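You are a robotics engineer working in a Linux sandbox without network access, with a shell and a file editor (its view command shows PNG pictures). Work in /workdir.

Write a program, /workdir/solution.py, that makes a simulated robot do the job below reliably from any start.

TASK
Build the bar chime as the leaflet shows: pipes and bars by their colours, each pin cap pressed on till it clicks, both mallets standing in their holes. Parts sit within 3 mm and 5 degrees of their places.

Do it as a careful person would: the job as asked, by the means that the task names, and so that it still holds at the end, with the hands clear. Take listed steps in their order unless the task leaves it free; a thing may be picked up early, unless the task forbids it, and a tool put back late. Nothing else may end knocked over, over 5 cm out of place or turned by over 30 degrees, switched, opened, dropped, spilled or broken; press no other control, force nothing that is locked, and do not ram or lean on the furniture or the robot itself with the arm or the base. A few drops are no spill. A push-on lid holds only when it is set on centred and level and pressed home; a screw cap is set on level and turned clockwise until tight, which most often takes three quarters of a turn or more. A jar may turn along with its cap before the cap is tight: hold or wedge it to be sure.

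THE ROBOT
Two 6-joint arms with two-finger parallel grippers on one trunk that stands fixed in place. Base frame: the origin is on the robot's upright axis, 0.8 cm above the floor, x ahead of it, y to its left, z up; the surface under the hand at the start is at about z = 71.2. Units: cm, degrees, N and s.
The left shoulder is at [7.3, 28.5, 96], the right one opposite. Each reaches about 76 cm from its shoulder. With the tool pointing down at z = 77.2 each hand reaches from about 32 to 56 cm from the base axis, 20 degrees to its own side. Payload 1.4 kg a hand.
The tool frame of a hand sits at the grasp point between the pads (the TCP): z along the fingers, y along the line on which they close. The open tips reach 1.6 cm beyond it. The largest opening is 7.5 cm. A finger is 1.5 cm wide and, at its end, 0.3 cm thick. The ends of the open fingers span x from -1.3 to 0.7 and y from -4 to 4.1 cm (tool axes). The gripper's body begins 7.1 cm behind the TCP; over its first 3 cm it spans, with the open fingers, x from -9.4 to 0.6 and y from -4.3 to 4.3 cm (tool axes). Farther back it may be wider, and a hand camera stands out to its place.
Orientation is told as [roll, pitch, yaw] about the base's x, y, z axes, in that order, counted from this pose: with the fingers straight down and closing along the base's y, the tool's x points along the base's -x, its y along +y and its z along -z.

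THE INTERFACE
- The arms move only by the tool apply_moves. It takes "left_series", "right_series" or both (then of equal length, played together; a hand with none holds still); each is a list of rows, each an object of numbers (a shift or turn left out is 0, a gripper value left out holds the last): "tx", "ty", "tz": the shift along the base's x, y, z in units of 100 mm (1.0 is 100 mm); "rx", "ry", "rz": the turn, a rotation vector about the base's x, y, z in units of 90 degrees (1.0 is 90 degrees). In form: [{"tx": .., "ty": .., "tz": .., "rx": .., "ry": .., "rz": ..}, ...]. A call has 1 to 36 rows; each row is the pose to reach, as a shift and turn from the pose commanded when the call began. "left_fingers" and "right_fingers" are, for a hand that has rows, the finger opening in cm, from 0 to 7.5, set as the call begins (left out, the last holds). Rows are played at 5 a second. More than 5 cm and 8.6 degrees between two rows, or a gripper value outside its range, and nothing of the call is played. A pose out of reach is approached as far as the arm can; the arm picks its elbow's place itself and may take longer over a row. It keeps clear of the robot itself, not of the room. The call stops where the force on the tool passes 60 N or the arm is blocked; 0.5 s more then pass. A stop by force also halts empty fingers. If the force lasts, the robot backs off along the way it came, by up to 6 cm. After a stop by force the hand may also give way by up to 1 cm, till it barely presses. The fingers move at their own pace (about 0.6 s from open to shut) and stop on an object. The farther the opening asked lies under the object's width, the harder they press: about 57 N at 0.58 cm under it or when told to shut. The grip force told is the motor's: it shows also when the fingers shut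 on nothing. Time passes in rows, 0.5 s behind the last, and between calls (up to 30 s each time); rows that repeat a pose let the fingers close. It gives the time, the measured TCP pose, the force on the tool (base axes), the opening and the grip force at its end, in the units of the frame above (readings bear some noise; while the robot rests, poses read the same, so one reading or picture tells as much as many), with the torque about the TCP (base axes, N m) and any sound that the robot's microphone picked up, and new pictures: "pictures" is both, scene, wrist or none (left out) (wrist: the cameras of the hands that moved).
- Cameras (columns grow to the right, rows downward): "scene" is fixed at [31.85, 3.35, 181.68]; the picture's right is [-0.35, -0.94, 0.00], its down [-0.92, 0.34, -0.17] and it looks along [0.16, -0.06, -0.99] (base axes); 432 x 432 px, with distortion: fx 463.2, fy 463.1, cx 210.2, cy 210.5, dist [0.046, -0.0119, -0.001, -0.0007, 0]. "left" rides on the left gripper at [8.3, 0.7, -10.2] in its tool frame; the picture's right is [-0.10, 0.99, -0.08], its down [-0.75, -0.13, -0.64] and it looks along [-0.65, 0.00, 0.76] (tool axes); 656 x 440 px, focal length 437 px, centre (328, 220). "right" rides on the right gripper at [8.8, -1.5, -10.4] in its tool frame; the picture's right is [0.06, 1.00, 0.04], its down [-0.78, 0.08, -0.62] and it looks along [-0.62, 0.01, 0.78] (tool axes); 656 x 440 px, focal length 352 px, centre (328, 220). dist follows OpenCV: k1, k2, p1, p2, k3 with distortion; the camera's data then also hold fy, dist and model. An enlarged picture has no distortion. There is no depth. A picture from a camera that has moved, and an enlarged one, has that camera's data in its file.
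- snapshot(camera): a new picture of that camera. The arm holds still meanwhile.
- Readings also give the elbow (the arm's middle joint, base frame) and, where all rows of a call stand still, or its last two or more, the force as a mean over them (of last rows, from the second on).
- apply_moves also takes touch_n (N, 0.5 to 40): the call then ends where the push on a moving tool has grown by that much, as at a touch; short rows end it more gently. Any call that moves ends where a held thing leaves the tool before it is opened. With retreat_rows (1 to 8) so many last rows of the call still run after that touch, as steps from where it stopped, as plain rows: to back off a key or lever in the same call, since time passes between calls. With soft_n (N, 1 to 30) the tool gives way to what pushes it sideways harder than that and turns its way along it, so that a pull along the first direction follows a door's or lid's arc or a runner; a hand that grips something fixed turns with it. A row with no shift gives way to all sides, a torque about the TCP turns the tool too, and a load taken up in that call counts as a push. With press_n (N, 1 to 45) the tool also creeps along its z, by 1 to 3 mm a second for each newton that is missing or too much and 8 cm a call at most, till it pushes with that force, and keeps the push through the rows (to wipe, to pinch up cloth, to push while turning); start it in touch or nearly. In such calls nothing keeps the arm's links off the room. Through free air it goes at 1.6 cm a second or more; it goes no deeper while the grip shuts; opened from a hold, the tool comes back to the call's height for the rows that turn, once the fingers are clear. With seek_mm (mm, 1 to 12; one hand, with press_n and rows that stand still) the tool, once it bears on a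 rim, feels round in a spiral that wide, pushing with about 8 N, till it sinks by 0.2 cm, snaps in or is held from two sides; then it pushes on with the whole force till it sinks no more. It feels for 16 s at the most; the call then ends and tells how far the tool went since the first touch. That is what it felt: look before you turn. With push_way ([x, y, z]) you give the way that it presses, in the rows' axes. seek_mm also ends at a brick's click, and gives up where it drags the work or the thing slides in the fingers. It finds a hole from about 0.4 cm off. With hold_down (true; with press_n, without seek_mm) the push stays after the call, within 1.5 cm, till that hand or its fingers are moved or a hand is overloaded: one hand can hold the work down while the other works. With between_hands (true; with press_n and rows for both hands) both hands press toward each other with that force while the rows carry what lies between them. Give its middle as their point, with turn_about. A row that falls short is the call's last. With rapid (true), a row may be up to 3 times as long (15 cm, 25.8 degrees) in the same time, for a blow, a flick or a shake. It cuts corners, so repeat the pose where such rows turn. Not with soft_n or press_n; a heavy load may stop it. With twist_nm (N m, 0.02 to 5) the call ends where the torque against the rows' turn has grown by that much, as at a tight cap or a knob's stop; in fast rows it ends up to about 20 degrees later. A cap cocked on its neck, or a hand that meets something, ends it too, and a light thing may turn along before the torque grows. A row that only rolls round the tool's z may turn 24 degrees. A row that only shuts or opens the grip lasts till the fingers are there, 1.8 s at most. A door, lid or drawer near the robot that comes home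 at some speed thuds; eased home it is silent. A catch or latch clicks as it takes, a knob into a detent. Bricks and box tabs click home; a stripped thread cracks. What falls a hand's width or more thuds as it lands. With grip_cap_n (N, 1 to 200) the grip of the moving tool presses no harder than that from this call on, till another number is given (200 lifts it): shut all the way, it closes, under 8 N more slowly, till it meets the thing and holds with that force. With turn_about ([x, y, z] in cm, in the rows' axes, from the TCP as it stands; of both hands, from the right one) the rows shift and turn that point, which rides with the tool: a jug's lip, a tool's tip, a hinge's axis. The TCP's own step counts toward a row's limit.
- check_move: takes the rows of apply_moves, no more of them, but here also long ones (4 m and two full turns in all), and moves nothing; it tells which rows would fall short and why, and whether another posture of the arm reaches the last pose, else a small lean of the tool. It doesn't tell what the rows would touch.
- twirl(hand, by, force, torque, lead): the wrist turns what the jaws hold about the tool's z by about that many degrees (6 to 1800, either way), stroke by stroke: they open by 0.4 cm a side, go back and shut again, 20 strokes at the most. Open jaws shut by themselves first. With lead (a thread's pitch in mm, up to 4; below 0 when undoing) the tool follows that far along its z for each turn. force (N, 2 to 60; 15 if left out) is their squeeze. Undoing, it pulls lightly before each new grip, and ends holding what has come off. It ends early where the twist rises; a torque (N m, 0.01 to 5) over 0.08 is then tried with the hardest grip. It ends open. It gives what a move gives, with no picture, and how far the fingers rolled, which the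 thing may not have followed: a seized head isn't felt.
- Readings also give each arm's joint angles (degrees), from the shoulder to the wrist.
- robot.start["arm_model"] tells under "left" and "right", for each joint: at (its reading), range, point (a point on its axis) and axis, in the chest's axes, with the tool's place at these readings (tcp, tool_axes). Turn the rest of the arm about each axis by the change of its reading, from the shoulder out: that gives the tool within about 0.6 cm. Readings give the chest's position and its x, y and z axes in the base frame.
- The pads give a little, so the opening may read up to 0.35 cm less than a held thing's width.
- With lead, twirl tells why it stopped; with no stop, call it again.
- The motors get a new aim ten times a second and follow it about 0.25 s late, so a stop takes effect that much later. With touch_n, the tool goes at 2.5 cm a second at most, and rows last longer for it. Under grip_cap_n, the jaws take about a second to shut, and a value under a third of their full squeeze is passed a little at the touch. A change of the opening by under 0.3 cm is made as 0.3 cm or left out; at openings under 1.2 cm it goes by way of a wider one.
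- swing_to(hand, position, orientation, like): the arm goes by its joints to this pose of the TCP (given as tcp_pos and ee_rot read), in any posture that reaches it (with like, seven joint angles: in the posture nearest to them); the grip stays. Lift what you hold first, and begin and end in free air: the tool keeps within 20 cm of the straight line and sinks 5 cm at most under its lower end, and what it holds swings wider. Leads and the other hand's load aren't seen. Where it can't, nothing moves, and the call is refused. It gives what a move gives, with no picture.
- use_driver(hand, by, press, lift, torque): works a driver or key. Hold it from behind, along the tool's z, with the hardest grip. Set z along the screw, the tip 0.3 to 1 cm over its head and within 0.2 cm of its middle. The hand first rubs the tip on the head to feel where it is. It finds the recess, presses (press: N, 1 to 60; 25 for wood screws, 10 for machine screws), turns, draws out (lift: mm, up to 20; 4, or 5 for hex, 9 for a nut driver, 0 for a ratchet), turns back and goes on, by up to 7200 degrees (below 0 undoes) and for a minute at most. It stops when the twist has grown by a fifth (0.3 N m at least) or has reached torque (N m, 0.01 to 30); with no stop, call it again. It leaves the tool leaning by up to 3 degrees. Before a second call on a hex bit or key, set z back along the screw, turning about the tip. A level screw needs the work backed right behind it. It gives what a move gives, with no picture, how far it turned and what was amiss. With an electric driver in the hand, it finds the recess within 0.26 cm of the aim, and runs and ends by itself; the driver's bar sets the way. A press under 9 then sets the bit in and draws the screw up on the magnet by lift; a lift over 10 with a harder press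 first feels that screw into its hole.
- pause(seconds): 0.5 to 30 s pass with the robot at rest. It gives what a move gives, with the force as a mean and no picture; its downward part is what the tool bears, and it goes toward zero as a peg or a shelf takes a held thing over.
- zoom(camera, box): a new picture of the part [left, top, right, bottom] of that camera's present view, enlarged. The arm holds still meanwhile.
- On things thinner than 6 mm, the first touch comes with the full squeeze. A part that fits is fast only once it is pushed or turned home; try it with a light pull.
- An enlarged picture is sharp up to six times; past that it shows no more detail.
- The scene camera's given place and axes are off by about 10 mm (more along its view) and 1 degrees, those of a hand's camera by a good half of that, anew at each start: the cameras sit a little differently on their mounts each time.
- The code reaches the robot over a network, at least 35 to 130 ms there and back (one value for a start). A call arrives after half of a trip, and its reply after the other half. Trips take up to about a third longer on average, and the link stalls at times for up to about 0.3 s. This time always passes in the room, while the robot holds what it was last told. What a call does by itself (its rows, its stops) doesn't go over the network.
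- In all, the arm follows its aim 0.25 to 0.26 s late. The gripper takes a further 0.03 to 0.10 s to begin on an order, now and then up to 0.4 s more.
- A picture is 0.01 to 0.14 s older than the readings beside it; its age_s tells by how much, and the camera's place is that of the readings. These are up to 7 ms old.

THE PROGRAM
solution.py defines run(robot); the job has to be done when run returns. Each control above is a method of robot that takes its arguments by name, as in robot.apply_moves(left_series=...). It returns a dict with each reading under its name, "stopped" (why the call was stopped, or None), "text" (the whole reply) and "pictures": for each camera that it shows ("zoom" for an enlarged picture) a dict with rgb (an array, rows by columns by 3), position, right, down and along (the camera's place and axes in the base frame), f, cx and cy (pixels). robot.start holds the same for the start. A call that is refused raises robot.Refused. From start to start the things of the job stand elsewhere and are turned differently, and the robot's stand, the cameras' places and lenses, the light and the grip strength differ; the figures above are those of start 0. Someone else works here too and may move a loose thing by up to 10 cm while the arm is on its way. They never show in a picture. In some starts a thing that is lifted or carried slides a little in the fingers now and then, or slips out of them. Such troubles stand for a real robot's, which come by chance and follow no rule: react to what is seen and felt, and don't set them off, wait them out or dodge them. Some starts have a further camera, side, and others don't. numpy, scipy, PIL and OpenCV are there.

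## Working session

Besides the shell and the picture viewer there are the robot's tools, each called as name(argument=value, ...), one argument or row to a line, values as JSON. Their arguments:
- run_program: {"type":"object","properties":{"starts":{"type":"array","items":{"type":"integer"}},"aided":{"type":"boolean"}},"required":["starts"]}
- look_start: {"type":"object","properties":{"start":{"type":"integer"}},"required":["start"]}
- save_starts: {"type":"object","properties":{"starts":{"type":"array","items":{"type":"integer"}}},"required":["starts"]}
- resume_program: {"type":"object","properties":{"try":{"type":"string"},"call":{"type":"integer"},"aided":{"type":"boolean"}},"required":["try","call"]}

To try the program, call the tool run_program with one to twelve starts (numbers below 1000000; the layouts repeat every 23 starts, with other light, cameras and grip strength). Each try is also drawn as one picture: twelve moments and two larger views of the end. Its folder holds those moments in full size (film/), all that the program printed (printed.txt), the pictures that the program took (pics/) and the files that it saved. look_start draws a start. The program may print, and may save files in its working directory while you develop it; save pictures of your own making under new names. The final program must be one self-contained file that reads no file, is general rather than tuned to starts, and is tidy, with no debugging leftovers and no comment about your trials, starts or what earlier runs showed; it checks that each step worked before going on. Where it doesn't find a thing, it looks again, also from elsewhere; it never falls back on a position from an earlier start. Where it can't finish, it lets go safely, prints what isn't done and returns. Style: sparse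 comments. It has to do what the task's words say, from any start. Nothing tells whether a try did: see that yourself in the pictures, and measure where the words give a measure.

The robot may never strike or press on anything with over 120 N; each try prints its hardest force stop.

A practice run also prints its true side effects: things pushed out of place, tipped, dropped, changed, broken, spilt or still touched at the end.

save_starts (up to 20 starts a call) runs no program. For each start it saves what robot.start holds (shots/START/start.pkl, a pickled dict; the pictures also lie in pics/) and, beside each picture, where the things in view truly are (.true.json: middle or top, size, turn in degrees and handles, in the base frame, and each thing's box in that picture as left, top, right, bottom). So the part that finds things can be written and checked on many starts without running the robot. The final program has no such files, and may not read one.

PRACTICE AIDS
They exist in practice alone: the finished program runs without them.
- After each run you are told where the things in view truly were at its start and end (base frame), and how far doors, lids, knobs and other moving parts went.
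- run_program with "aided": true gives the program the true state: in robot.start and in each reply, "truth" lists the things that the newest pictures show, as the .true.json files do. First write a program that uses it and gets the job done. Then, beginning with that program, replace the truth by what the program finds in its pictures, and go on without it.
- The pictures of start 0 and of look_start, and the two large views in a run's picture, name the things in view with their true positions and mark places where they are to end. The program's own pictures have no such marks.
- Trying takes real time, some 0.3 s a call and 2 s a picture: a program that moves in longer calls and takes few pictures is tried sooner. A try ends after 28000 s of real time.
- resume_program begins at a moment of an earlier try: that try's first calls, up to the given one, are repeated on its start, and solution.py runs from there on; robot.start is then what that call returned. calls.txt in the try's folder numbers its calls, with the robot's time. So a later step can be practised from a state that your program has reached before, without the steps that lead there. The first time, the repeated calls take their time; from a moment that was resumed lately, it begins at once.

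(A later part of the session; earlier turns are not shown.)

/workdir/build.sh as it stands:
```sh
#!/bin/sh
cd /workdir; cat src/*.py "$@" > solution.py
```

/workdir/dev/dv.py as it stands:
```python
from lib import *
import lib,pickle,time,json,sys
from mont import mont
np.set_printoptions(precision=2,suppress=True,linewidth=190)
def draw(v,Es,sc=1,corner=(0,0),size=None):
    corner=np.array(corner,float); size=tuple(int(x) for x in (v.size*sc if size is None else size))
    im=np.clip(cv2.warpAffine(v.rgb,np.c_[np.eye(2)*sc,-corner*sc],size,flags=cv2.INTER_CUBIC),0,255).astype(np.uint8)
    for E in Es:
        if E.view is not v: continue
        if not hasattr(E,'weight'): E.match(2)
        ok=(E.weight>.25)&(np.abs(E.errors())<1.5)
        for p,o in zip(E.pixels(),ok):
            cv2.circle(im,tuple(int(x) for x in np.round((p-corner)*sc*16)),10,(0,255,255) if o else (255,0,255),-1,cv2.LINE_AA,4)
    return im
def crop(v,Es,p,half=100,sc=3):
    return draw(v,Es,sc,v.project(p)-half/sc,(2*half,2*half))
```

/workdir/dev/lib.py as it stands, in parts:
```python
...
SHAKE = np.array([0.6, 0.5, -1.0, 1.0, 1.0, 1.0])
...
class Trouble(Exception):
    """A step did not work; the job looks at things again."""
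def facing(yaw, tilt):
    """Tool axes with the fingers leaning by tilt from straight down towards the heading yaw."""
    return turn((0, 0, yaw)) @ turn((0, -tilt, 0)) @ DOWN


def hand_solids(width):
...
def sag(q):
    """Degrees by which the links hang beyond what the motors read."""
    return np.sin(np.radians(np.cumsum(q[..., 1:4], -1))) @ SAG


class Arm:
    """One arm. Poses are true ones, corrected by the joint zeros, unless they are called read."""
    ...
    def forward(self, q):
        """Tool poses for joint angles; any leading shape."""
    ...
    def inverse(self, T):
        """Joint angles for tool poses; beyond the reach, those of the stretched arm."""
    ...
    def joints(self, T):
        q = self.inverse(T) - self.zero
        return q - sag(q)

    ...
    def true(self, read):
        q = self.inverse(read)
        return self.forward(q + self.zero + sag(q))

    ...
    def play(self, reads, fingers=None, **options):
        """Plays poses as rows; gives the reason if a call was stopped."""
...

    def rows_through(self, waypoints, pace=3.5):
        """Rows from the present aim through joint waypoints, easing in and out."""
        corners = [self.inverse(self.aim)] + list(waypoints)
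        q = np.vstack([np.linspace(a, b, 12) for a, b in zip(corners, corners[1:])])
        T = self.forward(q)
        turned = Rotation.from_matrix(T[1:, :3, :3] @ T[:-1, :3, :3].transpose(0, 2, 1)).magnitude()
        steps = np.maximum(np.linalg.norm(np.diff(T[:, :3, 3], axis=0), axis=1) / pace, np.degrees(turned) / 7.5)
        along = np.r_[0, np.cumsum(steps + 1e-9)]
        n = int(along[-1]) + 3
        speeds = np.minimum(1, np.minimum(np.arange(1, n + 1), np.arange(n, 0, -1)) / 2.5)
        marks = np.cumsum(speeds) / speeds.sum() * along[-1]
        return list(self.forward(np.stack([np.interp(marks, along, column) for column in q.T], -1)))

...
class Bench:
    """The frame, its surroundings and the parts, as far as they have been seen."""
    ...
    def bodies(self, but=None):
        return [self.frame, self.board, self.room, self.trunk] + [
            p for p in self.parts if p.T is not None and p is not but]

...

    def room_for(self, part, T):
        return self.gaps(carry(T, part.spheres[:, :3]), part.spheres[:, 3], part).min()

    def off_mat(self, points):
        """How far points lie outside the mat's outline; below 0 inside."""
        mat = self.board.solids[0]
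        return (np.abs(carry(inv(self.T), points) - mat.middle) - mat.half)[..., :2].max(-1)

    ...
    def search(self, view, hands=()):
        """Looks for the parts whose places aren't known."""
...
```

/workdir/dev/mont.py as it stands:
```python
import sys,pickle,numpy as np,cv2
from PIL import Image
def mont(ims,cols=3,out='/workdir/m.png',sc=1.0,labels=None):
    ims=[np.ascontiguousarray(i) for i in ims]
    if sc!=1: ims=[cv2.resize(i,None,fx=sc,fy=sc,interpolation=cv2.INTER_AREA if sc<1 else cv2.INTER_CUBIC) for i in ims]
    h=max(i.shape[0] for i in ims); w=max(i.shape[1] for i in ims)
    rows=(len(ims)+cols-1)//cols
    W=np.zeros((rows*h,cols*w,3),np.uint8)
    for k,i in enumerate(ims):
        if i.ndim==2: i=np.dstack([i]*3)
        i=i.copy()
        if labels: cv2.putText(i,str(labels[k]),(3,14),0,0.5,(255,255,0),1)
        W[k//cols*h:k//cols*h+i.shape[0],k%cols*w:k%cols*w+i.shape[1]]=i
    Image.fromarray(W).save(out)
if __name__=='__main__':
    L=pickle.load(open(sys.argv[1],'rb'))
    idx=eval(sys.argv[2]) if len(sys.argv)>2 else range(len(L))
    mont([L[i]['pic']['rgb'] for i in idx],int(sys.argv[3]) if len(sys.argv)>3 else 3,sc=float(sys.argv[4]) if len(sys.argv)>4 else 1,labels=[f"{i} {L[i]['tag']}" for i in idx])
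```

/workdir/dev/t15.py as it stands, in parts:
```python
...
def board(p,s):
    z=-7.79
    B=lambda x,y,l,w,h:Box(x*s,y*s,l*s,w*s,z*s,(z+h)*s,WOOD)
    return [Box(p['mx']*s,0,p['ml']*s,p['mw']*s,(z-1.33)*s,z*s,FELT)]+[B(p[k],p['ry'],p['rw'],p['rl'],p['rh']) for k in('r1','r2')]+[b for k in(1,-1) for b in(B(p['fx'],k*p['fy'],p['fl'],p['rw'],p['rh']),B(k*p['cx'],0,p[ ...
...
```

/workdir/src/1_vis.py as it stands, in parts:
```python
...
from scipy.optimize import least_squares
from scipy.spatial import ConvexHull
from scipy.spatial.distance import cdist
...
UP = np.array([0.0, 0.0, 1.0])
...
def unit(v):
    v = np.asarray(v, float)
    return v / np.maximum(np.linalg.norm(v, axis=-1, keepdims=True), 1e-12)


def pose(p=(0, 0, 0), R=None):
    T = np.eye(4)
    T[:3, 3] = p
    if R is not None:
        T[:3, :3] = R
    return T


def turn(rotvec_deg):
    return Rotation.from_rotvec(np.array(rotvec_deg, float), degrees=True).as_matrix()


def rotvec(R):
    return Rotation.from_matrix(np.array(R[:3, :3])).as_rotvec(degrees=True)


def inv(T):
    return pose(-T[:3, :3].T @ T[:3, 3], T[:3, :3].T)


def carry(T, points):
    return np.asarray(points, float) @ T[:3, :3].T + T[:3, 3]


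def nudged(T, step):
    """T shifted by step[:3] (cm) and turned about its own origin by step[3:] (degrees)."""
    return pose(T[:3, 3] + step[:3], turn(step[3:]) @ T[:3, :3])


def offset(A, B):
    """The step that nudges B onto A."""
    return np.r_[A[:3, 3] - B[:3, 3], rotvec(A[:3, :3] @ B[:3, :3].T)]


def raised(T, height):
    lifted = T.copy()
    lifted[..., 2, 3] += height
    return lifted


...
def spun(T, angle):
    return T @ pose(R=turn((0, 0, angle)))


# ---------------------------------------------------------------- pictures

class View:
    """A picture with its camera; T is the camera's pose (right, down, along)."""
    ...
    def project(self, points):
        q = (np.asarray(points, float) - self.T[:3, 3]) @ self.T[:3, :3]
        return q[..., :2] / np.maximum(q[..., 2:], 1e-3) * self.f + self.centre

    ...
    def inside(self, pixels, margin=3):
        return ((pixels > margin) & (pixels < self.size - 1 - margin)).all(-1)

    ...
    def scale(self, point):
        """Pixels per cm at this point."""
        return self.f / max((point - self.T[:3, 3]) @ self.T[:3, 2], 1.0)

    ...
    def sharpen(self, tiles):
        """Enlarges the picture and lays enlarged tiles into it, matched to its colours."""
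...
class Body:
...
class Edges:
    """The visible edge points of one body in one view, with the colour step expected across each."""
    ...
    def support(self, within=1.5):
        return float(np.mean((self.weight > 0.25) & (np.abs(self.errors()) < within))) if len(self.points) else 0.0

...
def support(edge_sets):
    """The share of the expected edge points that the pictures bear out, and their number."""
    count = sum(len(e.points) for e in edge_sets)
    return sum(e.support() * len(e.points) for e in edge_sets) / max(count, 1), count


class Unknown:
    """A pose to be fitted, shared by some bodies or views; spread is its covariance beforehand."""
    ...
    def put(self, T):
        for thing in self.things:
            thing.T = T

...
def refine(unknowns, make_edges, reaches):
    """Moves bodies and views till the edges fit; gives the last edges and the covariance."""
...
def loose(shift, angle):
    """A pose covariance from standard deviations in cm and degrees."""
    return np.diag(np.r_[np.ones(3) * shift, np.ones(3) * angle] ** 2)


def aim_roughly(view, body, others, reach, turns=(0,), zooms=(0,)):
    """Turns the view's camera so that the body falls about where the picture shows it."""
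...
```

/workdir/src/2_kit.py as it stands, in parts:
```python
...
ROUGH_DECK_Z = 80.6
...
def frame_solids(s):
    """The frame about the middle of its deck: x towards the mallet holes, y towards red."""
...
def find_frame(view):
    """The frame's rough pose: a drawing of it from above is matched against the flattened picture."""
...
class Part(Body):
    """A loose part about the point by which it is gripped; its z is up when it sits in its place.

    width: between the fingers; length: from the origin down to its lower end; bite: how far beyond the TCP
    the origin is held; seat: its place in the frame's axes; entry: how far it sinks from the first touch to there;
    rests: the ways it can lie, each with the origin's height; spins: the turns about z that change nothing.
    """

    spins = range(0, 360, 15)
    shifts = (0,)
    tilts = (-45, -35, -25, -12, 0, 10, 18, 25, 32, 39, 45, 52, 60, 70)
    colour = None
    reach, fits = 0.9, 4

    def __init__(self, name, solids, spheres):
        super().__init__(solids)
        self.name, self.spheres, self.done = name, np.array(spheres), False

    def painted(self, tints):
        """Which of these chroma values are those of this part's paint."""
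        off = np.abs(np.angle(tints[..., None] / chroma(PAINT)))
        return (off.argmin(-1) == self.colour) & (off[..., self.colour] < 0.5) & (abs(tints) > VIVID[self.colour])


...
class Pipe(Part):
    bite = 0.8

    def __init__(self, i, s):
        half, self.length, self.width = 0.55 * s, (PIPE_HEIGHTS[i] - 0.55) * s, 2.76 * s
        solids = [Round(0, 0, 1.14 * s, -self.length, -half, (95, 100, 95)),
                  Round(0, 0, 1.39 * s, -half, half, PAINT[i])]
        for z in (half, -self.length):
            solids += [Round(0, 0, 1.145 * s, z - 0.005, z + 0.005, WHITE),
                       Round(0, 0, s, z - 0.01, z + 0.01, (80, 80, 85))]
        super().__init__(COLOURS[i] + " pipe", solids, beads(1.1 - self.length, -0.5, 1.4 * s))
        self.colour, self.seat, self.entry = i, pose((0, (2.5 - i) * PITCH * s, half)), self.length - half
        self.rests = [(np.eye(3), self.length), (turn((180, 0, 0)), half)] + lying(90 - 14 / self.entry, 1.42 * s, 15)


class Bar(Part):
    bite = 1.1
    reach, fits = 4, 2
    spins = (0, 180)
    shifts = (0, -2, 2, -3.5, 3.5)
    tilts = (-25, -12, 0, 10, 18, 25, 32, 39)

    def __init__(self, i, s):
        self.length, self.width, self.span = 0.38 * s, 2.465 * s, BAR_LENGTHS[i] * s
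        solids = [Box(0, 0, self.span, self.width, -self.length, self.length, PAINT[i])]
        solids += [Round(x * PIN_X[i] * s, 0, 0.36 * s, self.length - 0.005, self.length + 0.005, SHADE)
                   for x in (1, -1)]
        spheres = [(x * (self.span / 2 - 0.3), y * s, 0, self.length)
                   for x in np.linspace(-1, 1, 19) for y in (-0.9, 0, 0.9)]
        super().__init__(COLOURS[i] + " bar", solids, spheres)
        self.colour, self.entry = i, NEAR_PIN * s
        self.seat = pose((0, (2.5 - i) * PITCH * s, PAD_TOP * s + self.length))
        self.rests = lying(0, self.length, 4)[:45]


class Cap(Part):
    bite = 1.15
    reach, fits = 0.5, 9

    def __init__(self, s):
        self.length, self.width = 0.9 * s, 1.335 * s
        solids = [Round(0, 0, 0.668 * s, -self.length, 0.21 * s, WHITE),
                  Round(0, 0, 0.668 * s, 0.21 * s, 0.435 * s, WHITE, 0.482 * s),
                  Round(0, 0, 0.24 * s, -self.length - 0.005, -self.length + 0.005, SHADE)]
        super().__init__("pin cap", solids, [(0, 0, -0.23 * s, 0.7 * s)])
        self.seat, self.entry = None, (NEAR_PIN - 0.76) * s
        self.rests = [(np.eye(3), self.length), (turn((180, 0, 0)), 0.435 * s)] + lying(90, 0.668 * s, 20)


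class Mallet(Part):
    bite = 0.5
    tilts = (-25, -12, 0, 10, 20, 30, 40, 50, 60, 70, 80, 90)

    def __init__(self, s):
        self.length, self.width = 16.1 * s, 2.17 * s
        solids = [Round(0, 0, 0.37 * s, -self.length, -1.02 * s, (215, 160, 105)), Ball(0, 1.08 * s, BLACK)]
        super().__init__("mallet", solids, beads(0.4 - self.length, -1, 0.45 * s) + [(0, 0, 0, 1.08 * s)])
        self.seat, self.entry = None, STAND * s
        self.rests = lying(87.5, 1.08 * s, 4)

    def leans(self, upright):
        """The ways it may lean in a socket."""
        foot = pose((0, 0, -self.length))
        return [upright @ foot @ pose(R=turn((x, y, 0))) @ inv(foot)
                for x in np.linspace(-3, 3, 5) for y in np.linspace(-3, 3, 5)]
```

View /workdir/m.png

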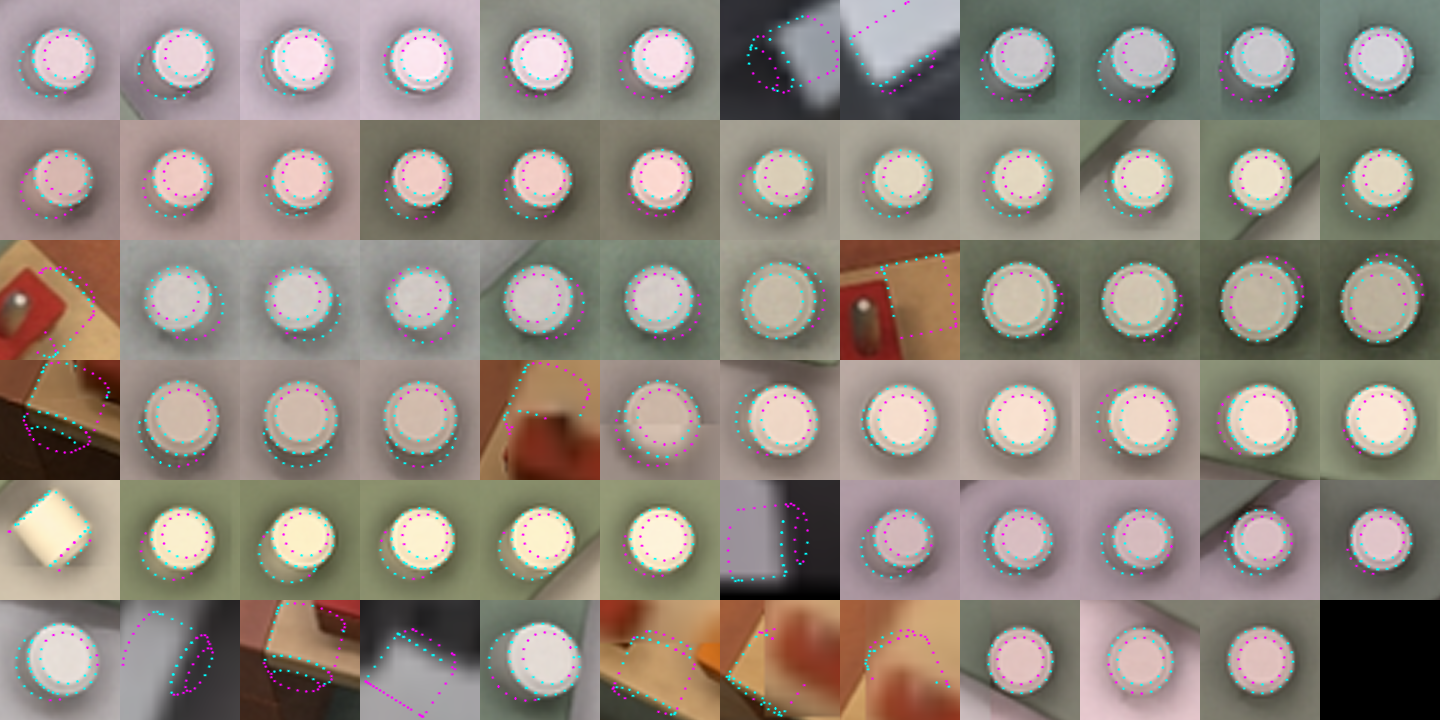

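```bash
cd /workdir && python - <<'E'
p='src/3_arm.py'; t=open(p).read()
i=t.index('    def rows_through(')
t=t[:i]+'''    def rows(self, q, pace):
        """Read poses along a dense list of joint angles, at most pace (cm) apart, easing in and out."""
        T = self.forward(q)
        turned = Rotation.from_matrix(T[1:, :3, :3] @ T[:-1, :3, :3].transpose(0, 2, 1)).magnitude()
        shifted = np.linalg.norm(np.diff(T[:, :3, 3], axis=0), axis=1)
        along = np.r_[0, np.cumsum(np.maximum(shifted, np.degrees(turned) / 2.1) / pace + 1e-9)]
        n = int(along[-1]) + 3
        speeds = np.minimum(1, np.minimum(np.arange(1, n + 1), np.arange(n, 0, -1)) / 2.5)
        marks = np.cumsum(speeds) / speeds.sum() * along[-1]
        return list(self.forward(np.stack([np.interp(marks, along, column) for column in q.T], -1)))

    def sweep(self, A, B, pace=3.5):
        """Rows from A to B with all joints turning evenly."""
        return self.rows(np.linspace(self.joints(A), self.joints(B), 30), pace)

    def line(self, A, B, pace=1.0):
        """Rows along the straight line from A to B."""
        return self.rows(self.joints(np.array([nudged(A, k * offset(B, A)) for k in np.linspace(0, 1, 12)])), pace)

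    def shaken(self, T, size=1.0):
        """A fading shake about T, which lets the joints come to rest in the middle of their friction."""
        return list(self.forward([self.joints(T) + (-1) ** (k // 2) * (1 - (k // 2) / 6) * size * SHAKE
                                  for k in range(14)]))

    def run(self, rows, fingers=None, **options):
        """Plays rows that nothing should stop."""
        stopped = self.play(rows, fingers, **options)
        if stopped:
            raise Trouble(f"{self.side} arm: {stopped}")

    def fingers(self, width, **options):
        self.run([self.aim] * 3, width, **options)

    def glide(self, T, pace=1.0):
        self.run(self.line(self.true(self.aim), T, pace))
'''
open(p,'w').write(t)
E
cat > src/5_plan.py <<'E'


# ---------------------------------------------------------------- planning

SLACK, RISE, CLEAR = 0.55, 3.2, 1.3
Move = namedtuple("Move", "arm grip pick place target")


class Planner:
    """Chooses grips, ways and viewpoints that the arms reach without touching anything."""

    def __init__(self, bench, arms):
        self.bench, self.arms, self.margin = bench, arms, 0.0

    def other(self, arm):
        return self.arms[arm is self.arms[0]]

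    def apart(self, arm, spheres, others):
        """The least gap between an arm's spheres and the other arm at any of the poses others."""
        other = self.other(arm)
        centres, radii = other.spheres(np.array(others), other.width)
        few = (radii > 1) | (np.arange(len(radii)) % 6 == 0)
        mine = (spheres[1] > 1) | (np.arange(len(spheres[1])) % 6 == 0)
        own = spheres[0][..., mine, :]
        gaps = cdist(own.reshape(-1, 3), centres[:, few].reshape(-1, 3)) - np.tile(radii[few], len(others))
        return (gaps.min(1).reshape(own.shape[:-1]) - spheres[1][mine]).min(-1)

    def clearance(self, arm, T, width, most=2.0):
        spheres, other = arm.spheres(T, width), self.other(arm)
        things = self.bench.gaps(*spheres, arm.load, most + self.margin).min(-1)
        return np.minimum(things, self.apart(arm, spheres, [other.true(other.aim)]) - 2) - self.margin

    def way_out(self, arm, T, width):
        """The lowest pose straight over T that is well clear of things."""
        poses = np.array([raised(T, h) for h in np.arange(0, 14, 0.5)])
        poses = poses[:max(np.argmax(np.r_[arm.leeway(poses) < 0.5, True]), 1)]
        gaps = self.clearance(arm, poses, width)
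        gaps = gaps[:np.argmax(np.r_[gaps < min(gaps[0], 0.3) - 0.2, True])]
        return poses[np.argmax(np.minimum(gaps, CLEAR))]

    def route(self, arm, goal, width):
        """Rows from the arm's present aim to goal."""
        start = arm.true(arm.aim)
        ends = [self.way_out(arm, T, width) for T in (start, goal)]
        first, last = arm.inverse(np.array(ends))
        bases = arm.forward([first, last, (first + last) / 2])
        lifted = arm.inverse(np.array([raised(T, h) for T in bases for h in (0, 3, 6, 10, 15, 21)]))
        drawn_in = [(heading, *posture, *wrist) for heading, *_ in lifted[::6]
                    for posture in ((0, 90, 55), (-35, 125, 65), (-20, 80, 50)) for wrist in (first[4:], last[4:])]
        tipped = [q - (0, angle, 0, 0, 0, 0) for q in lifted[[0, 1, 6, 7, 12]] for angle in (8, 18, 32)]
        stops = arm.forward(np.vstack([lifted, drawn_in, tipped]))
        stops = stops[arm.leeway(stops) > 0.5]
        stops = np.concatenate([ends, stops[self.clearance(arm, stops, width) > CLEAR]])
        q, places = arm.inverse(stops), stops[:, :3, 3]
        lengths = cdist(places, places) + 0.25 * cdist(q, q) + 6
        least = self.clearance(arm, stops[:2], width) - 0.15

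        @functools.cache
        def free(a, b):
            T = arm.forward(np.linspace(q[a], q[b], int(lengths[a, b] / 1.2)))
            needed = np.minimum((least + 0.1 * cdist(T[:, :3, 3], places[:2])).min(1), CLEAR)
            return (self.clearance(arm, T, width) > needed).all()

        while True:
            before, path = dijkstra(lengths, indices=1, return_predecessors=True)[1], [0]
            if before[0] < 0:
                raise Trouble(f"no free way for the {arm.side} arm")
            while path[-1] != 1:
                path.append(before[path[-1]])
            blocked = next((leg for leg in zip(path, path[1:]) if not free(*leg)), None)
            if blocked is None:
                break
            lengths[blocked] = 0
        rows = arm.line(start, ends[0], 1.5) if ends[0][2, 3] > start[2, 3] else []
        for a, b in zip(path, path[1:]):
            rows += arm.sweep(stops[a], stops[b])
        return rows + (arm.line(ends[1], goal, 1.5) if ends[1][2, 3] > goal[2, 3] else [])

    def viewpoints(self, arm, point, distances, elevations):
        """Free tool poses from which the hand's camera looks at point."""
        poses = []
        for distance, elevation, yaw in itertools.product(distances, elevations, range(-120, 121, 12)):
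            R = facing(yaw, 63 - elevation)
            eye = point - distance * facing(yaw, 90 - elevation)[:, 2]
            poses.append(pose(eye - R @ arm.mount[:3, 3], R))
        poses = np.array(poses)
        poses = poses[arm.leeway(poses) > 5]
        room = self.bench.gaps(*arm.spheres(poses, 7.5), None, 4 + self.margin).min(-1)
        return poses[room > 3 + self.margin]

    def lookout(self, move, part, point):
        """A pose from which the other hand sees point from the side while the move goes on, or None."""
        arm = self.other(move.arm)
        poses = self.viewpoints(arm, point, (24, 32, 42, 54), (14, 22, 32, 45))
        busy = [raised(T, h) for T in (move.pick, move.place) for h in (0, part.entry + RISE)]
        poses = poses[self.apart(arm, arm.spheres(poses, 7.5), busy) > 6]
        if not len(poses):
            return None
        eyes = (poses @ arm.mount)[:, :3, 3]
        blockers = self.bench.bodies(part) + [Body(hand_solids(part.width), raised(move.place, part.entry + 1))]
        ring = point + [(x, y, 0.6) for x in (-0.5, 0.5) for y in (-0.5, 0.5)]
        lines = np.linspace(ring, eyes[:, None], 70, axis=2)[:, :, 3:]
        seen = np.all([body.gaps(lines, 0.0, 1).min(-1) > 0.1 for body in blockers], axis=0).mean(1)
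        sideways = np.abs(unit(eyes - point) @ move.place[:3, 1])
        stretch = np.linalg.norm(poses[:, :3, 3] - arm.base, axis=1)
        travel = np.linalg.norm(poses[:, :3, 3] - arm.T[:3, 3], axis=1)
        distance = np.linalg.norm(eyes - point, axis=1)
        return poses[np.argmax(3 * seen + 3 * np.minimum(sideways, 0.8) - (2 * stretch + 2 * distance + travel) / 100)]

    def stances(self, part, T, rise):
        """For each arm and grip: the cost of holding the part at T and the best tool pose for it."""
        tools = np.array([spun(T, angle) for angle in part.spins])[:, None] @ part.grips
        costs, chosen = [], []
        for arm in self.arms:
            leeway = np.minimum(arm.leeway(tools), arm.leeway(raised(tools, rise)))
            q = arm.joints(tools)
            cost = (np.maximum(9 - leeway, 0) / 6) ** 2 + ((q[..., 4] - 90) / 70) ** 2 + (q[..., 5] / 120) ** 2
            cost[(leeway < 1) | (tools[..., 2, 2] > 0.1)] = np.inf
            for height, weight in ((0, 2), (rise / 2, 1), (rise, 1)):
                possible = np.isfinite(cost)
                spheres = arm.spheres(raised(tools[possible], height), part.width + 2 * SLACK, loaded=False)
                gaps = self.bench.gaps(*spheres, part, 1.0)
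                cost[possible] += np.where(gaps.min(-1) > 0.03, weight * np.sum((1 - gaps) ** 2, -1), np.inf)
            costs.append(cost.min(0))
            chosen.append(tools[cost.argmin(0), np.arange(len(part.grips))])
        return np.array(costs), np.array(chosen)

    def stopovers(self, part, rests, count):
        """Free spots on the mat, near both arms, where the part can be put down and gripped anew."""
        bench = self.bench
        points = carry(bench.T, [(x, y, bench.mat_z - bench.deck_z)
                                 for x in np.arange(-22, 6, 1.5) for y in np.arange(-39, 40, 1.5)])
        points = points[bench.off_mat(points) < -2]
        far = cdist(points[:, :2], [arm.base[:2] for arm in self.arms]).max(1)
        spots = []
        for R, height in rests:
            centres = points[:, None] + part.spheres[:, :3] @ R.T + UP * height
            level = centres * [1, 1, 0] + UP * (bench.mat_z + 0.5)
            things = [b for b in bench.bodies(part) if b not in (bench.board, bench.room)]
            things.append(Body(bench.board.solids[1:], bench.T))
            room = np.min([b.gaps(level, part.spheres[:, 3], 4.0).min(-1) for b in things], axis=0)
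            merit = np.where((room > 1) & (bench.off_mat(centres).max(-1) < 0), room - far / 4, -np.inf)
            for _ in range(count):
                best = merit.argmax()
                if np.isfinite(merit[best]):
                    spots.append(pose(points[best] + UP * height, R))
                    merit[np.linalg.norm(points - points[best], axis=1) < 5] = -np.inf
        return spots

    def next_move(self, part):
        """The first move of the cheapest way to the part's seat, by stopovers if need be."""
        seat = self.bench.T @ part.seat
        places = [part.T, seat]
        tables = [self.stances(part, part.T, self.bench.rise(part)), self.stances(part, seat, part.entry + 1.8)]
        for rests, count, enough in ((part.rests[:0], 0, 7), (part.set_downs[:1], 5, 16), (part.set_downs[1:], 2, 0)):
            spots = self.stopovers(part, rests, count)
            places += spots
            tables += [self.stances(part, T, RISE) for T in spots]
            costs = np.array([cost for cost, _ in tables])
            legs = costs[:, None] + costs[None] + part.grip_costs + 1.5
            total, before = dijkstra(legs.min((2, 3)), indices=1, return_predecessors=True)
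            if total[0] < enough:
                break
        if not np.isfinite(total[0]):
            raise Trouble(f"no grip reaches the {part.name}")
        then = before[0]
        side, grip = np.unravel_index(legs[0, then].argmin(), costs.shape[1:])
        return Move(self.arms[side], part.grips[grip], tables[0][1][side, grip], tables[then][1][side, grip],
                    None if then == 1 else places[then])
E
python - <<'E'
p='/workdir/src/1_vis.py'; t=open(p).read()
t='import functools\nimport itertools\nfrom collections import namedtuple\n\n'+t.replace('from scipy.spatial import Conv','from scipy.sparse.csgraph import dijkstra\nfrom scipy.spatial import Conv')
open(p,'w').write(t)
p='/workdir/src/2_kit.py'; t=open(p).read()
t=t.replace("52, 60, 70)\n","52, 60, 70, 90, 125, 140)\n")
t=t.replace('''np.array(spheres), False
''','''np.array(spheres), False
        choices = list(itertools.product(self.tilts, self.shifts, self.bites))
        self.grips = np.array([pose((shift, 0, 0), facing(0, tilt)) @ pose((0, 0, -bite))
                               for tilt, shift, bite in choices])
        self.grip_costs = np.array([min(abs(tilt - 15) / 32, 1.8) ** 2 + abs(shift) / 6 + 8 * (bite - self.bites[0])
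                                    for tilt, shift, bite in choices])
''')
t=t.replace("    bite = 0.8\n","    bites = (0.8,)\n").replace("    bite = 1.1\n","    bites = (1.1, 1.35)\n").replace("    bite = 1.15\n","    bites = (1.15, 1.4)\n").replace("    bite = 0.5\n","    bites = (0.5, 0.85)\n")
t=t.replace("1.42 * s, 15)\n","1.42 * s, 15)\n        self.set_downs = self.rests[:1] + self.rests[2::4]\n")
t=t.replace("4)[:45]\n","4)[:45]\n        self.set_downs = self.rests[::9]\n")
t=t.replace("0.668 * s, 20)\n","0.668 * s, 20)\n        self.set_downs = self.rests[:1] + self.rests[2::3]\n")
t=t.replace("1.08 * s, 4)\n","1.08 * s, 4)\n        self.set_downs = self.rests[::15]\n")
open(p,'w').write(t)
p='/workdir/src/4_bench.py'; t=open(p).read()
t=t.replace('''    def room_for(self, part, T):
        return self.gaps(carry(T, part.spheres[:, :3]), part.spheres[:, 3], part).min()
''','''    def rise(self, part):
        """How far the part is lifted straight up from where it is."""
        if isinstance(part, Mallet) and part.T[2, 2] > 0.9 or part.T[2, 3] > self.deck_z:
            return max(part.entry + 1.5, RISE)
        return RISE
''')
open(p,'w').write(t)
E
cat > src/6_job.py <<'E'


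# ---------------------------------------------------------------- looking

class Eyes:
    """Takes the pictures, calibrates arms and cameras against the frame, and keeps the bench up to date."""

    def __init__(self, robot):
        self.robot = robot
        self.arms = [Arm(robot, "left"), Arm(robot, "right")]
        self.bench = self.plan = self.scene = None

    def set_bench(self, T, s):
        self.bench = Bench(T, s)
        self.plan = Planner(self.bench, self.arms)

    def picture(self, camera):
        return View(self.robot.snapshot(camera=camera)["pictures"][camera])

    def enlarged(self, camera, box):
        return View(self.robot.zoom(camera=camera, box=[int(round(edge)) for edge in box])["pictures"]["zoom"])

    def close_up(self, camera, T, point, span):
        """A picture about span (cm) high round point, from the camera at T."""
        whole = View(self.robot.start["pictures"][camera])
        whole.T = T
        half = whole.size / 2 * np.clip(span * whole.scale(point) / whole.size[1], 1 / 6, 1)
        middle = np.clip(whole.project(point), half, whole.size - half)
        view = self.enlarged(camera, np.r_[middle - half, middle + half]) if half[1] < 0.45 * whole.size[1] \
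            else self.picture(camera)
        view.T = T
        return view

    def look(self, arm, point=UP, span=1e6):
        return self.close_up(arm.side, arm.T @ arm.mount, point, span)

    def travel(self, arm, T, width=None):
        arm.run(self.plan.route(arm, T, max(width or 0, arm.width)), width)

    def park(self, arm):
        T = pose(arm.base + (2, arm.sign * 20, 9), facing(arm.sign * 84, 25))
        if np.abs(offset(T, arm.T)).max() > 4:
            if self.plan:
                self.travel(arm, T)
            else:
                above = raised(arm.T, max(104 - arm.T[2, 3], 0))
                above = above if arm.leeway(above) > 0 else arm.T
                arm.run(arm.sweep(arm.T, above) + arm.sweep(above, T))

    def find_bench(self):
        """The frame's rough pose and size, from the fixed cameras."""
        for camera in [name for name in ("scene", "side", "scene") if name in self.robot.start["pictures"]]:
            view = self.picture(camera)
            frame = Body(frame_solids(1), find_frame(view)[1])
            view = self.close_up(camera, view.told, frame.T[:3, 3], 36)
            aim_roughly(view, frame, [], 20, (-2, 0, 2), (-0.04, 0, 0.04))
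            edge_sets, _ = refine([Unknown([view], loose((2, 2, 5), 2))], lambda: [Edges(view, frame, [])], (8, 5, 3, 2))
            if support(edge_sets)[0] > 0.55:
                T, eye = view.told @ inv(view.T) @ frame.T, view.told[:3, 3]
                s = (eye[2] - ROUGH_DECK_Z) / (eye[2] - T[2, 3])
                return self.set_bench(pose(eye + s * (T[:3, 3] - eye), turn(UP * rotvec(T)[2])), s)
        raise Trouble("the frame is not to be seen")

    def fit_mount(self, arm, shots):
        """Finds where the camera sits on the hand, from the fingers in its pictures."""
        pairs = [(view, Body(hand_solids(width), pose())) for view, width, _ in shots]
        views, fits = [view for view, _ in pairs], []
        for first, hand in pairs[:3]:
            first.T = views[0].T = arm.mount
            mount = Unknown(views, loose((0.4, 0.4, 0.6), 0.35))
            aim_roughly(first, hand, [], 48, zooms=np.linspace(-0.1, 0.1, 5))
            mount.put(first.T)
            edge_sets, _ = refine([mount], lambda: [Edges(view, body, []) for view, body in pairs], (12, 8, 5, 3, 2))
            fits.append((support(edge_sets)[0], mount.T))
        share, T = max(fits, key=lambda f: f[0])
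        if share < 0.6:
            raise Trouble(f"the {arm.side} fingers are not to be seen")
        arm.mount = T

    def sight_frame(self, arm):
        """Looks at the frame from different postures; gives their joint readings and the frame as the hand saw it."""
        bench, shots, sightings = self.bench, [], []
        poses = np.concatenate([self.plan.viewpoints(arm, carry(bench.T, (-3, y, 0)), (20, 27, 35, 44), (20, 33, 47, 62))
                                for y in (-8, 0, 8)])
        poses = poses[self.plan.clearance(arm, poses, 7.5, 3) > 2.9]
        postures = arm.inverse(poses) * [1.5, 1, 1, 1, 1, 0.7]
        chosen = [cdist(postures, postures).sum(1).argmin()]
        for _ in range(6):
            chosen.append((cdist(postures, postures[chosen]).min(1) - 2 * poses[:, 2, 3]).argmax())
        for width in (7.5, 4.5, 6, 3, 1.5, 2.2, 3.8):
            k = min(chosen, key=lambda k: np.abs(arm.inverse(poses[k]) - arm.inverse(arm.T)).max())
            chosen.remove(k)
            self.travel(arm, poses[k], width)
            arm.fingers(width)
            shots.append((self.look(arm), arm.width, arm.read))
        self.fit_mount(arm, shots)
        for view, width, read in shots:
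            view.T, hand = arm.true(read) @ arm.mount, Body(hand_solids(width), arm.true(read))
            camera = Unknown([view], loose(2, 3))
            aim_roughly(view, bench.frame, [hand], 110, (-6, -3, 0, 3, 6), np.linspace(-0.1, 0.1, 5))

            def edges():
                hand.T = view.T @ inv(arm.mount)
                return [Edges(view, bench.frame, [hand, bench.board])]

            share, count = support(refine([camera], edges, (12, 8, 5, 3, 2))[0])
            if share > 0.65 and count > 400:
                sightings.append((arm, arm.inverse(read), inv(view.T) @ bench.T))
        if len(sightings) < 4:
            raise Trouble(f"the {arm.side} hand doesn't see the frame")
        return sightings

    def calibrate(self):
        """Fits the joint zeros and the frame's pose and size to what the hands see."""
        sightings, rough = [], self.bench
        self.plan.margin = 2.0
        for arm in self.arms:
            sightings += self.sight_frame(arm)
            self.park(arm)

        def errors(x):
            frame, found = nudged(rough.T, np.r_[x[:3], 0, 0, x[3]]), [x[5:] / 1.7, x[4:5] / 0.05]
            for arm, q, seen in sightings:
                zero = x[5:].reshape(2, 6)[self.arms.index(arm)]
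                T = arm.forward(q + zero + sag(q)) @ arm.mount @ pose(seen[:3, 3] * (1 + x[4]), seen[:3, :3])
                found.append(offset(T, frame) / [0.1, 0.1, 0.1, 0.2, 0.2, 0.2])
            return np.concatenate(found)

        x = least_squares(errors, np.zeros(17), loss="soft_l1", f_scale=2).x
        self.arms[0].zero, self.arms[1].zero = x[5:].reshape(2, 6)
        self.set_bench(nudged(rough.T, np.r_[x[:3], 0, 0, x[3]]), rough.s * (1 + x[4]))

    def overview(self):
        """The scene camera's picture, sharpened over the work area and lined up with the frame."""
        bench, view = self.bench, self.picture("scene")
        area = view.project(carry(bench.T, [(x, y, -8) for x in range(-34, 15, 2) for y in range(-48, 49, 2)]))
        n = int(np.ceil(12 / view.scale(bench.T[:3, 3])))
        side = view.size // n
        cells = np.unique((area[view.inside(area)] // side).clip(0, n - 1), axis=0)
        view.sharpen([self.enlarged("scene", np.r_[corner, corner + side + 4])
                      for corner in (cells * side - 2).clip(0, view.size - side - 4)])
        if self.scene is None:
            aim_roughly(view, bench.frame, [], 90, (-3, 0, 3), (-0.03, 0, 0.03))
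            refine([Unknown([view], loose(3, 3))], lambda: [Edges(view, bench.frame, [bench.board])], (10, 6, 3, 2))
            refine([Unknown([view], loose(1, 1))],
                   lambda: [Edges(view, body, bench.bodies()) for body in (bench.frame, bench.board)], (4, 2, 2))
            self.scene = view.T
        view.T = self.scene
        return view

    def survey(self):
        """Finds all loose parts afresh: from above, and with the hands' cameras where some are still missing."""
        bench = self.bench
        for arm in self.arms:
            self.park(arm)
        view = self.overview()
        for part in bench.parts:
            if not part.done:
                part.T = None
        bench.unseen, unseen = [], bench.unseen
        bench.search(view)
E
cat > dev/hook.py <<'E'


# ---- dev hooks
import pickle as _pk, time as _time, traceback as _tb
np.set_printoptions(precision=2,suppress=True,linewidth=200)
class Rec:
    """Records replies (without pixels) for offline replay."""
    def __init__(s,robot): s.r=robot; s.start=robot.start; s.Refused=robot.Refused; s.log=[]; s.keep('start',{},robot.start); s.t0=_time.time()
    def keep(s,name,kw,r):
        s.log.append((name,{k:v for k,v in kw.items() if 'series' not in k},{**r,'pictures':{c:{k:v for k,v in p.items() if k!='rgb'} for c,p in r.get('pictures',{}).items()}}))
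    def __getattr__(s,name):
        def f(**kw):
            r=getattr(s.r,name)(**kw); s.keep(name,kw,r); return r
        return f
    def save(s): _pk.dump(s.log,open('rec.pkl','wb'))
def run(robot):
    global REC
    REC=Rec(robot)
    try: main(REC)
    except Exception: print(_tb.format_exc())
    REC.save(); print('calls',len(REC.log),'real',round(_time.time()-REC.t0),'cpu',round(_time.process_time()))
E
cat > dev/m1.py <<'E'
def main(robot):
    J=Eyes(robot)
    for a in J.arms: J.park(a)
    J.find_bench(); J.calibrate(); J.survey()
    print(J.bench.T[:3,3],J.bench.s,[p.name for p in J.bench.parts if p.T is None])
E
cat >> dev/dv.py <<'E'
from PIL import Image
import glob
class Replay:
    class Refused(Exception): pass
    def __init__(s,d):
        s.d=d; s.log=pickle.load(open(d+'/rec.pkl','rb')); s.k=0; s.start=s.get()
    def get(s):
        r=dict(s.log[s.k][2]); r['pictures']={c:{**p,'rgb':np.array(Image.open(f'{s.d}/pics/{s.k:03d}_{c}.png').convert('RGB'))} for c,p in r['pictures'].items()}; s.k+=1; return r
    def __getattr__(s,name):
        def f(**kw):
            if name=='apply_moves':
                if s.k<len(s.log) and s.log[s.k][0]==name: return s.get()
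                return next(l[2] for l in s.log[s.k-1::-1] if 'left_tcp_pos' in l[2])
            while s.log[s.k][0]=='apply_moves': print('skip',s.k); s.k+=1
            return s.get()
        return f
class Fake:
    """Ideal arms, no pictures."""
    def __init__(s,i): s.start=pickle.load(open(f'/workdir/shots/{i}/start.pkl','rb')); s.rows=0
def fake_play(a,reads,fingers=None,**o):
    for A,B in zip([a.aim]+reads,reads):
        d=offset(B,A); assert np.linalg.norm(d[:3])<5 and np.linalg.norm(d[3:])<8.6,d
    a.robot.rows+=len(reads); a.aim=a.read=reads[-1]; a.width=fingers or a.width
E
cat > dev/u3.py <<'E'
from dv import *
Arm.play=fake_play
OUT=pickle.load(open('cal7.pkl','rb'))
class Stop(Exception): pass
def stop(*a): raise Stop
for i in (0,6,7,11):
    t0=time.time(); J=Eyes(Fake(i)); J.look=lambda a:print('  ',a.T[:3,3],a.inverse(a.T).round()) if i==0 else 0; J.fit_mount=stop
    for a in J.arms: J.park(a)
    print(a.inverse(a.T))
    J.set_bench(OUT[i]['F'],OUT[i]['s']); J.plan.margin=2
    for a in J.arms:
        try: J.sight_frame(a)
        except Stop: J.park(a)
    print(i,J.robot.rows,time.time()-t0)
E
cat src/*.py > dev/lib.py; cd dev; python u3.py
```

```text
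[-84.34 -26.19 109.17  72.03  89.86  -0.31]
   [34.26 24.72 89.52] [  1. -17. 146.  14.  67. -27.]
   [34.21 13.25 89.52] [ 33. -10. 142.   5.  96.   7.]
   [34.7  -2.71 89.52] [ 58.  22. 103.  28. 125.  49.]
   [43.48 16.05 91.63] [20. 24. 89. 51. 89. -3.]
   [53.06 16.35 89.4 ] [ 11.  52.  49.  76.  60. -84.]
   [41.33 40.41 92.6 ] [ -29.   27.   87.   76.   48. -105.]
   [37.09 -6.52 89.52] [ 59.  54.  48.  83. 133.  97.]
   [ 39.44 -25.28  92.91] [ -4.   1. 120.  37.  52. -57.]
   [40.58 -5.44 93.93] [ 34.  17.  97.  37.  83. -12.]
   [ 31.25 -17.08  92.91] [ 24. -25. 143.  19.  82.  -9.]
   [35.27 -0.43 89.83] [ 54.  17. 110.  25. 124.  46.]
   [37.55  7.33 89.84] [ 59.  47.  61.  66. 133.  81.]
   [49.82 -7.31 91.65] [ 27.  50.  46.  70.  81. -32.]
   [ 50.26 -29.45  92.92] [-10.  41.  64.  79.  47. -95.]
0 302 0.7345550060272217
[-84.34 -26.19 109.17  72.03  89.86  -0.31]
6 308 0.7207276821136475
[-84.34 -26.19 109.17  72.03  89.86  -0.31]
7 282 0.7150518894195557
[-84.34 -26.19 109.17  72.03  89.86  -0.31]
11 307 0.7419276237487793
```

```bash
cd /workdir
./build.sh dev/hook.py dev/m1.py
```

```text
(no output)
```

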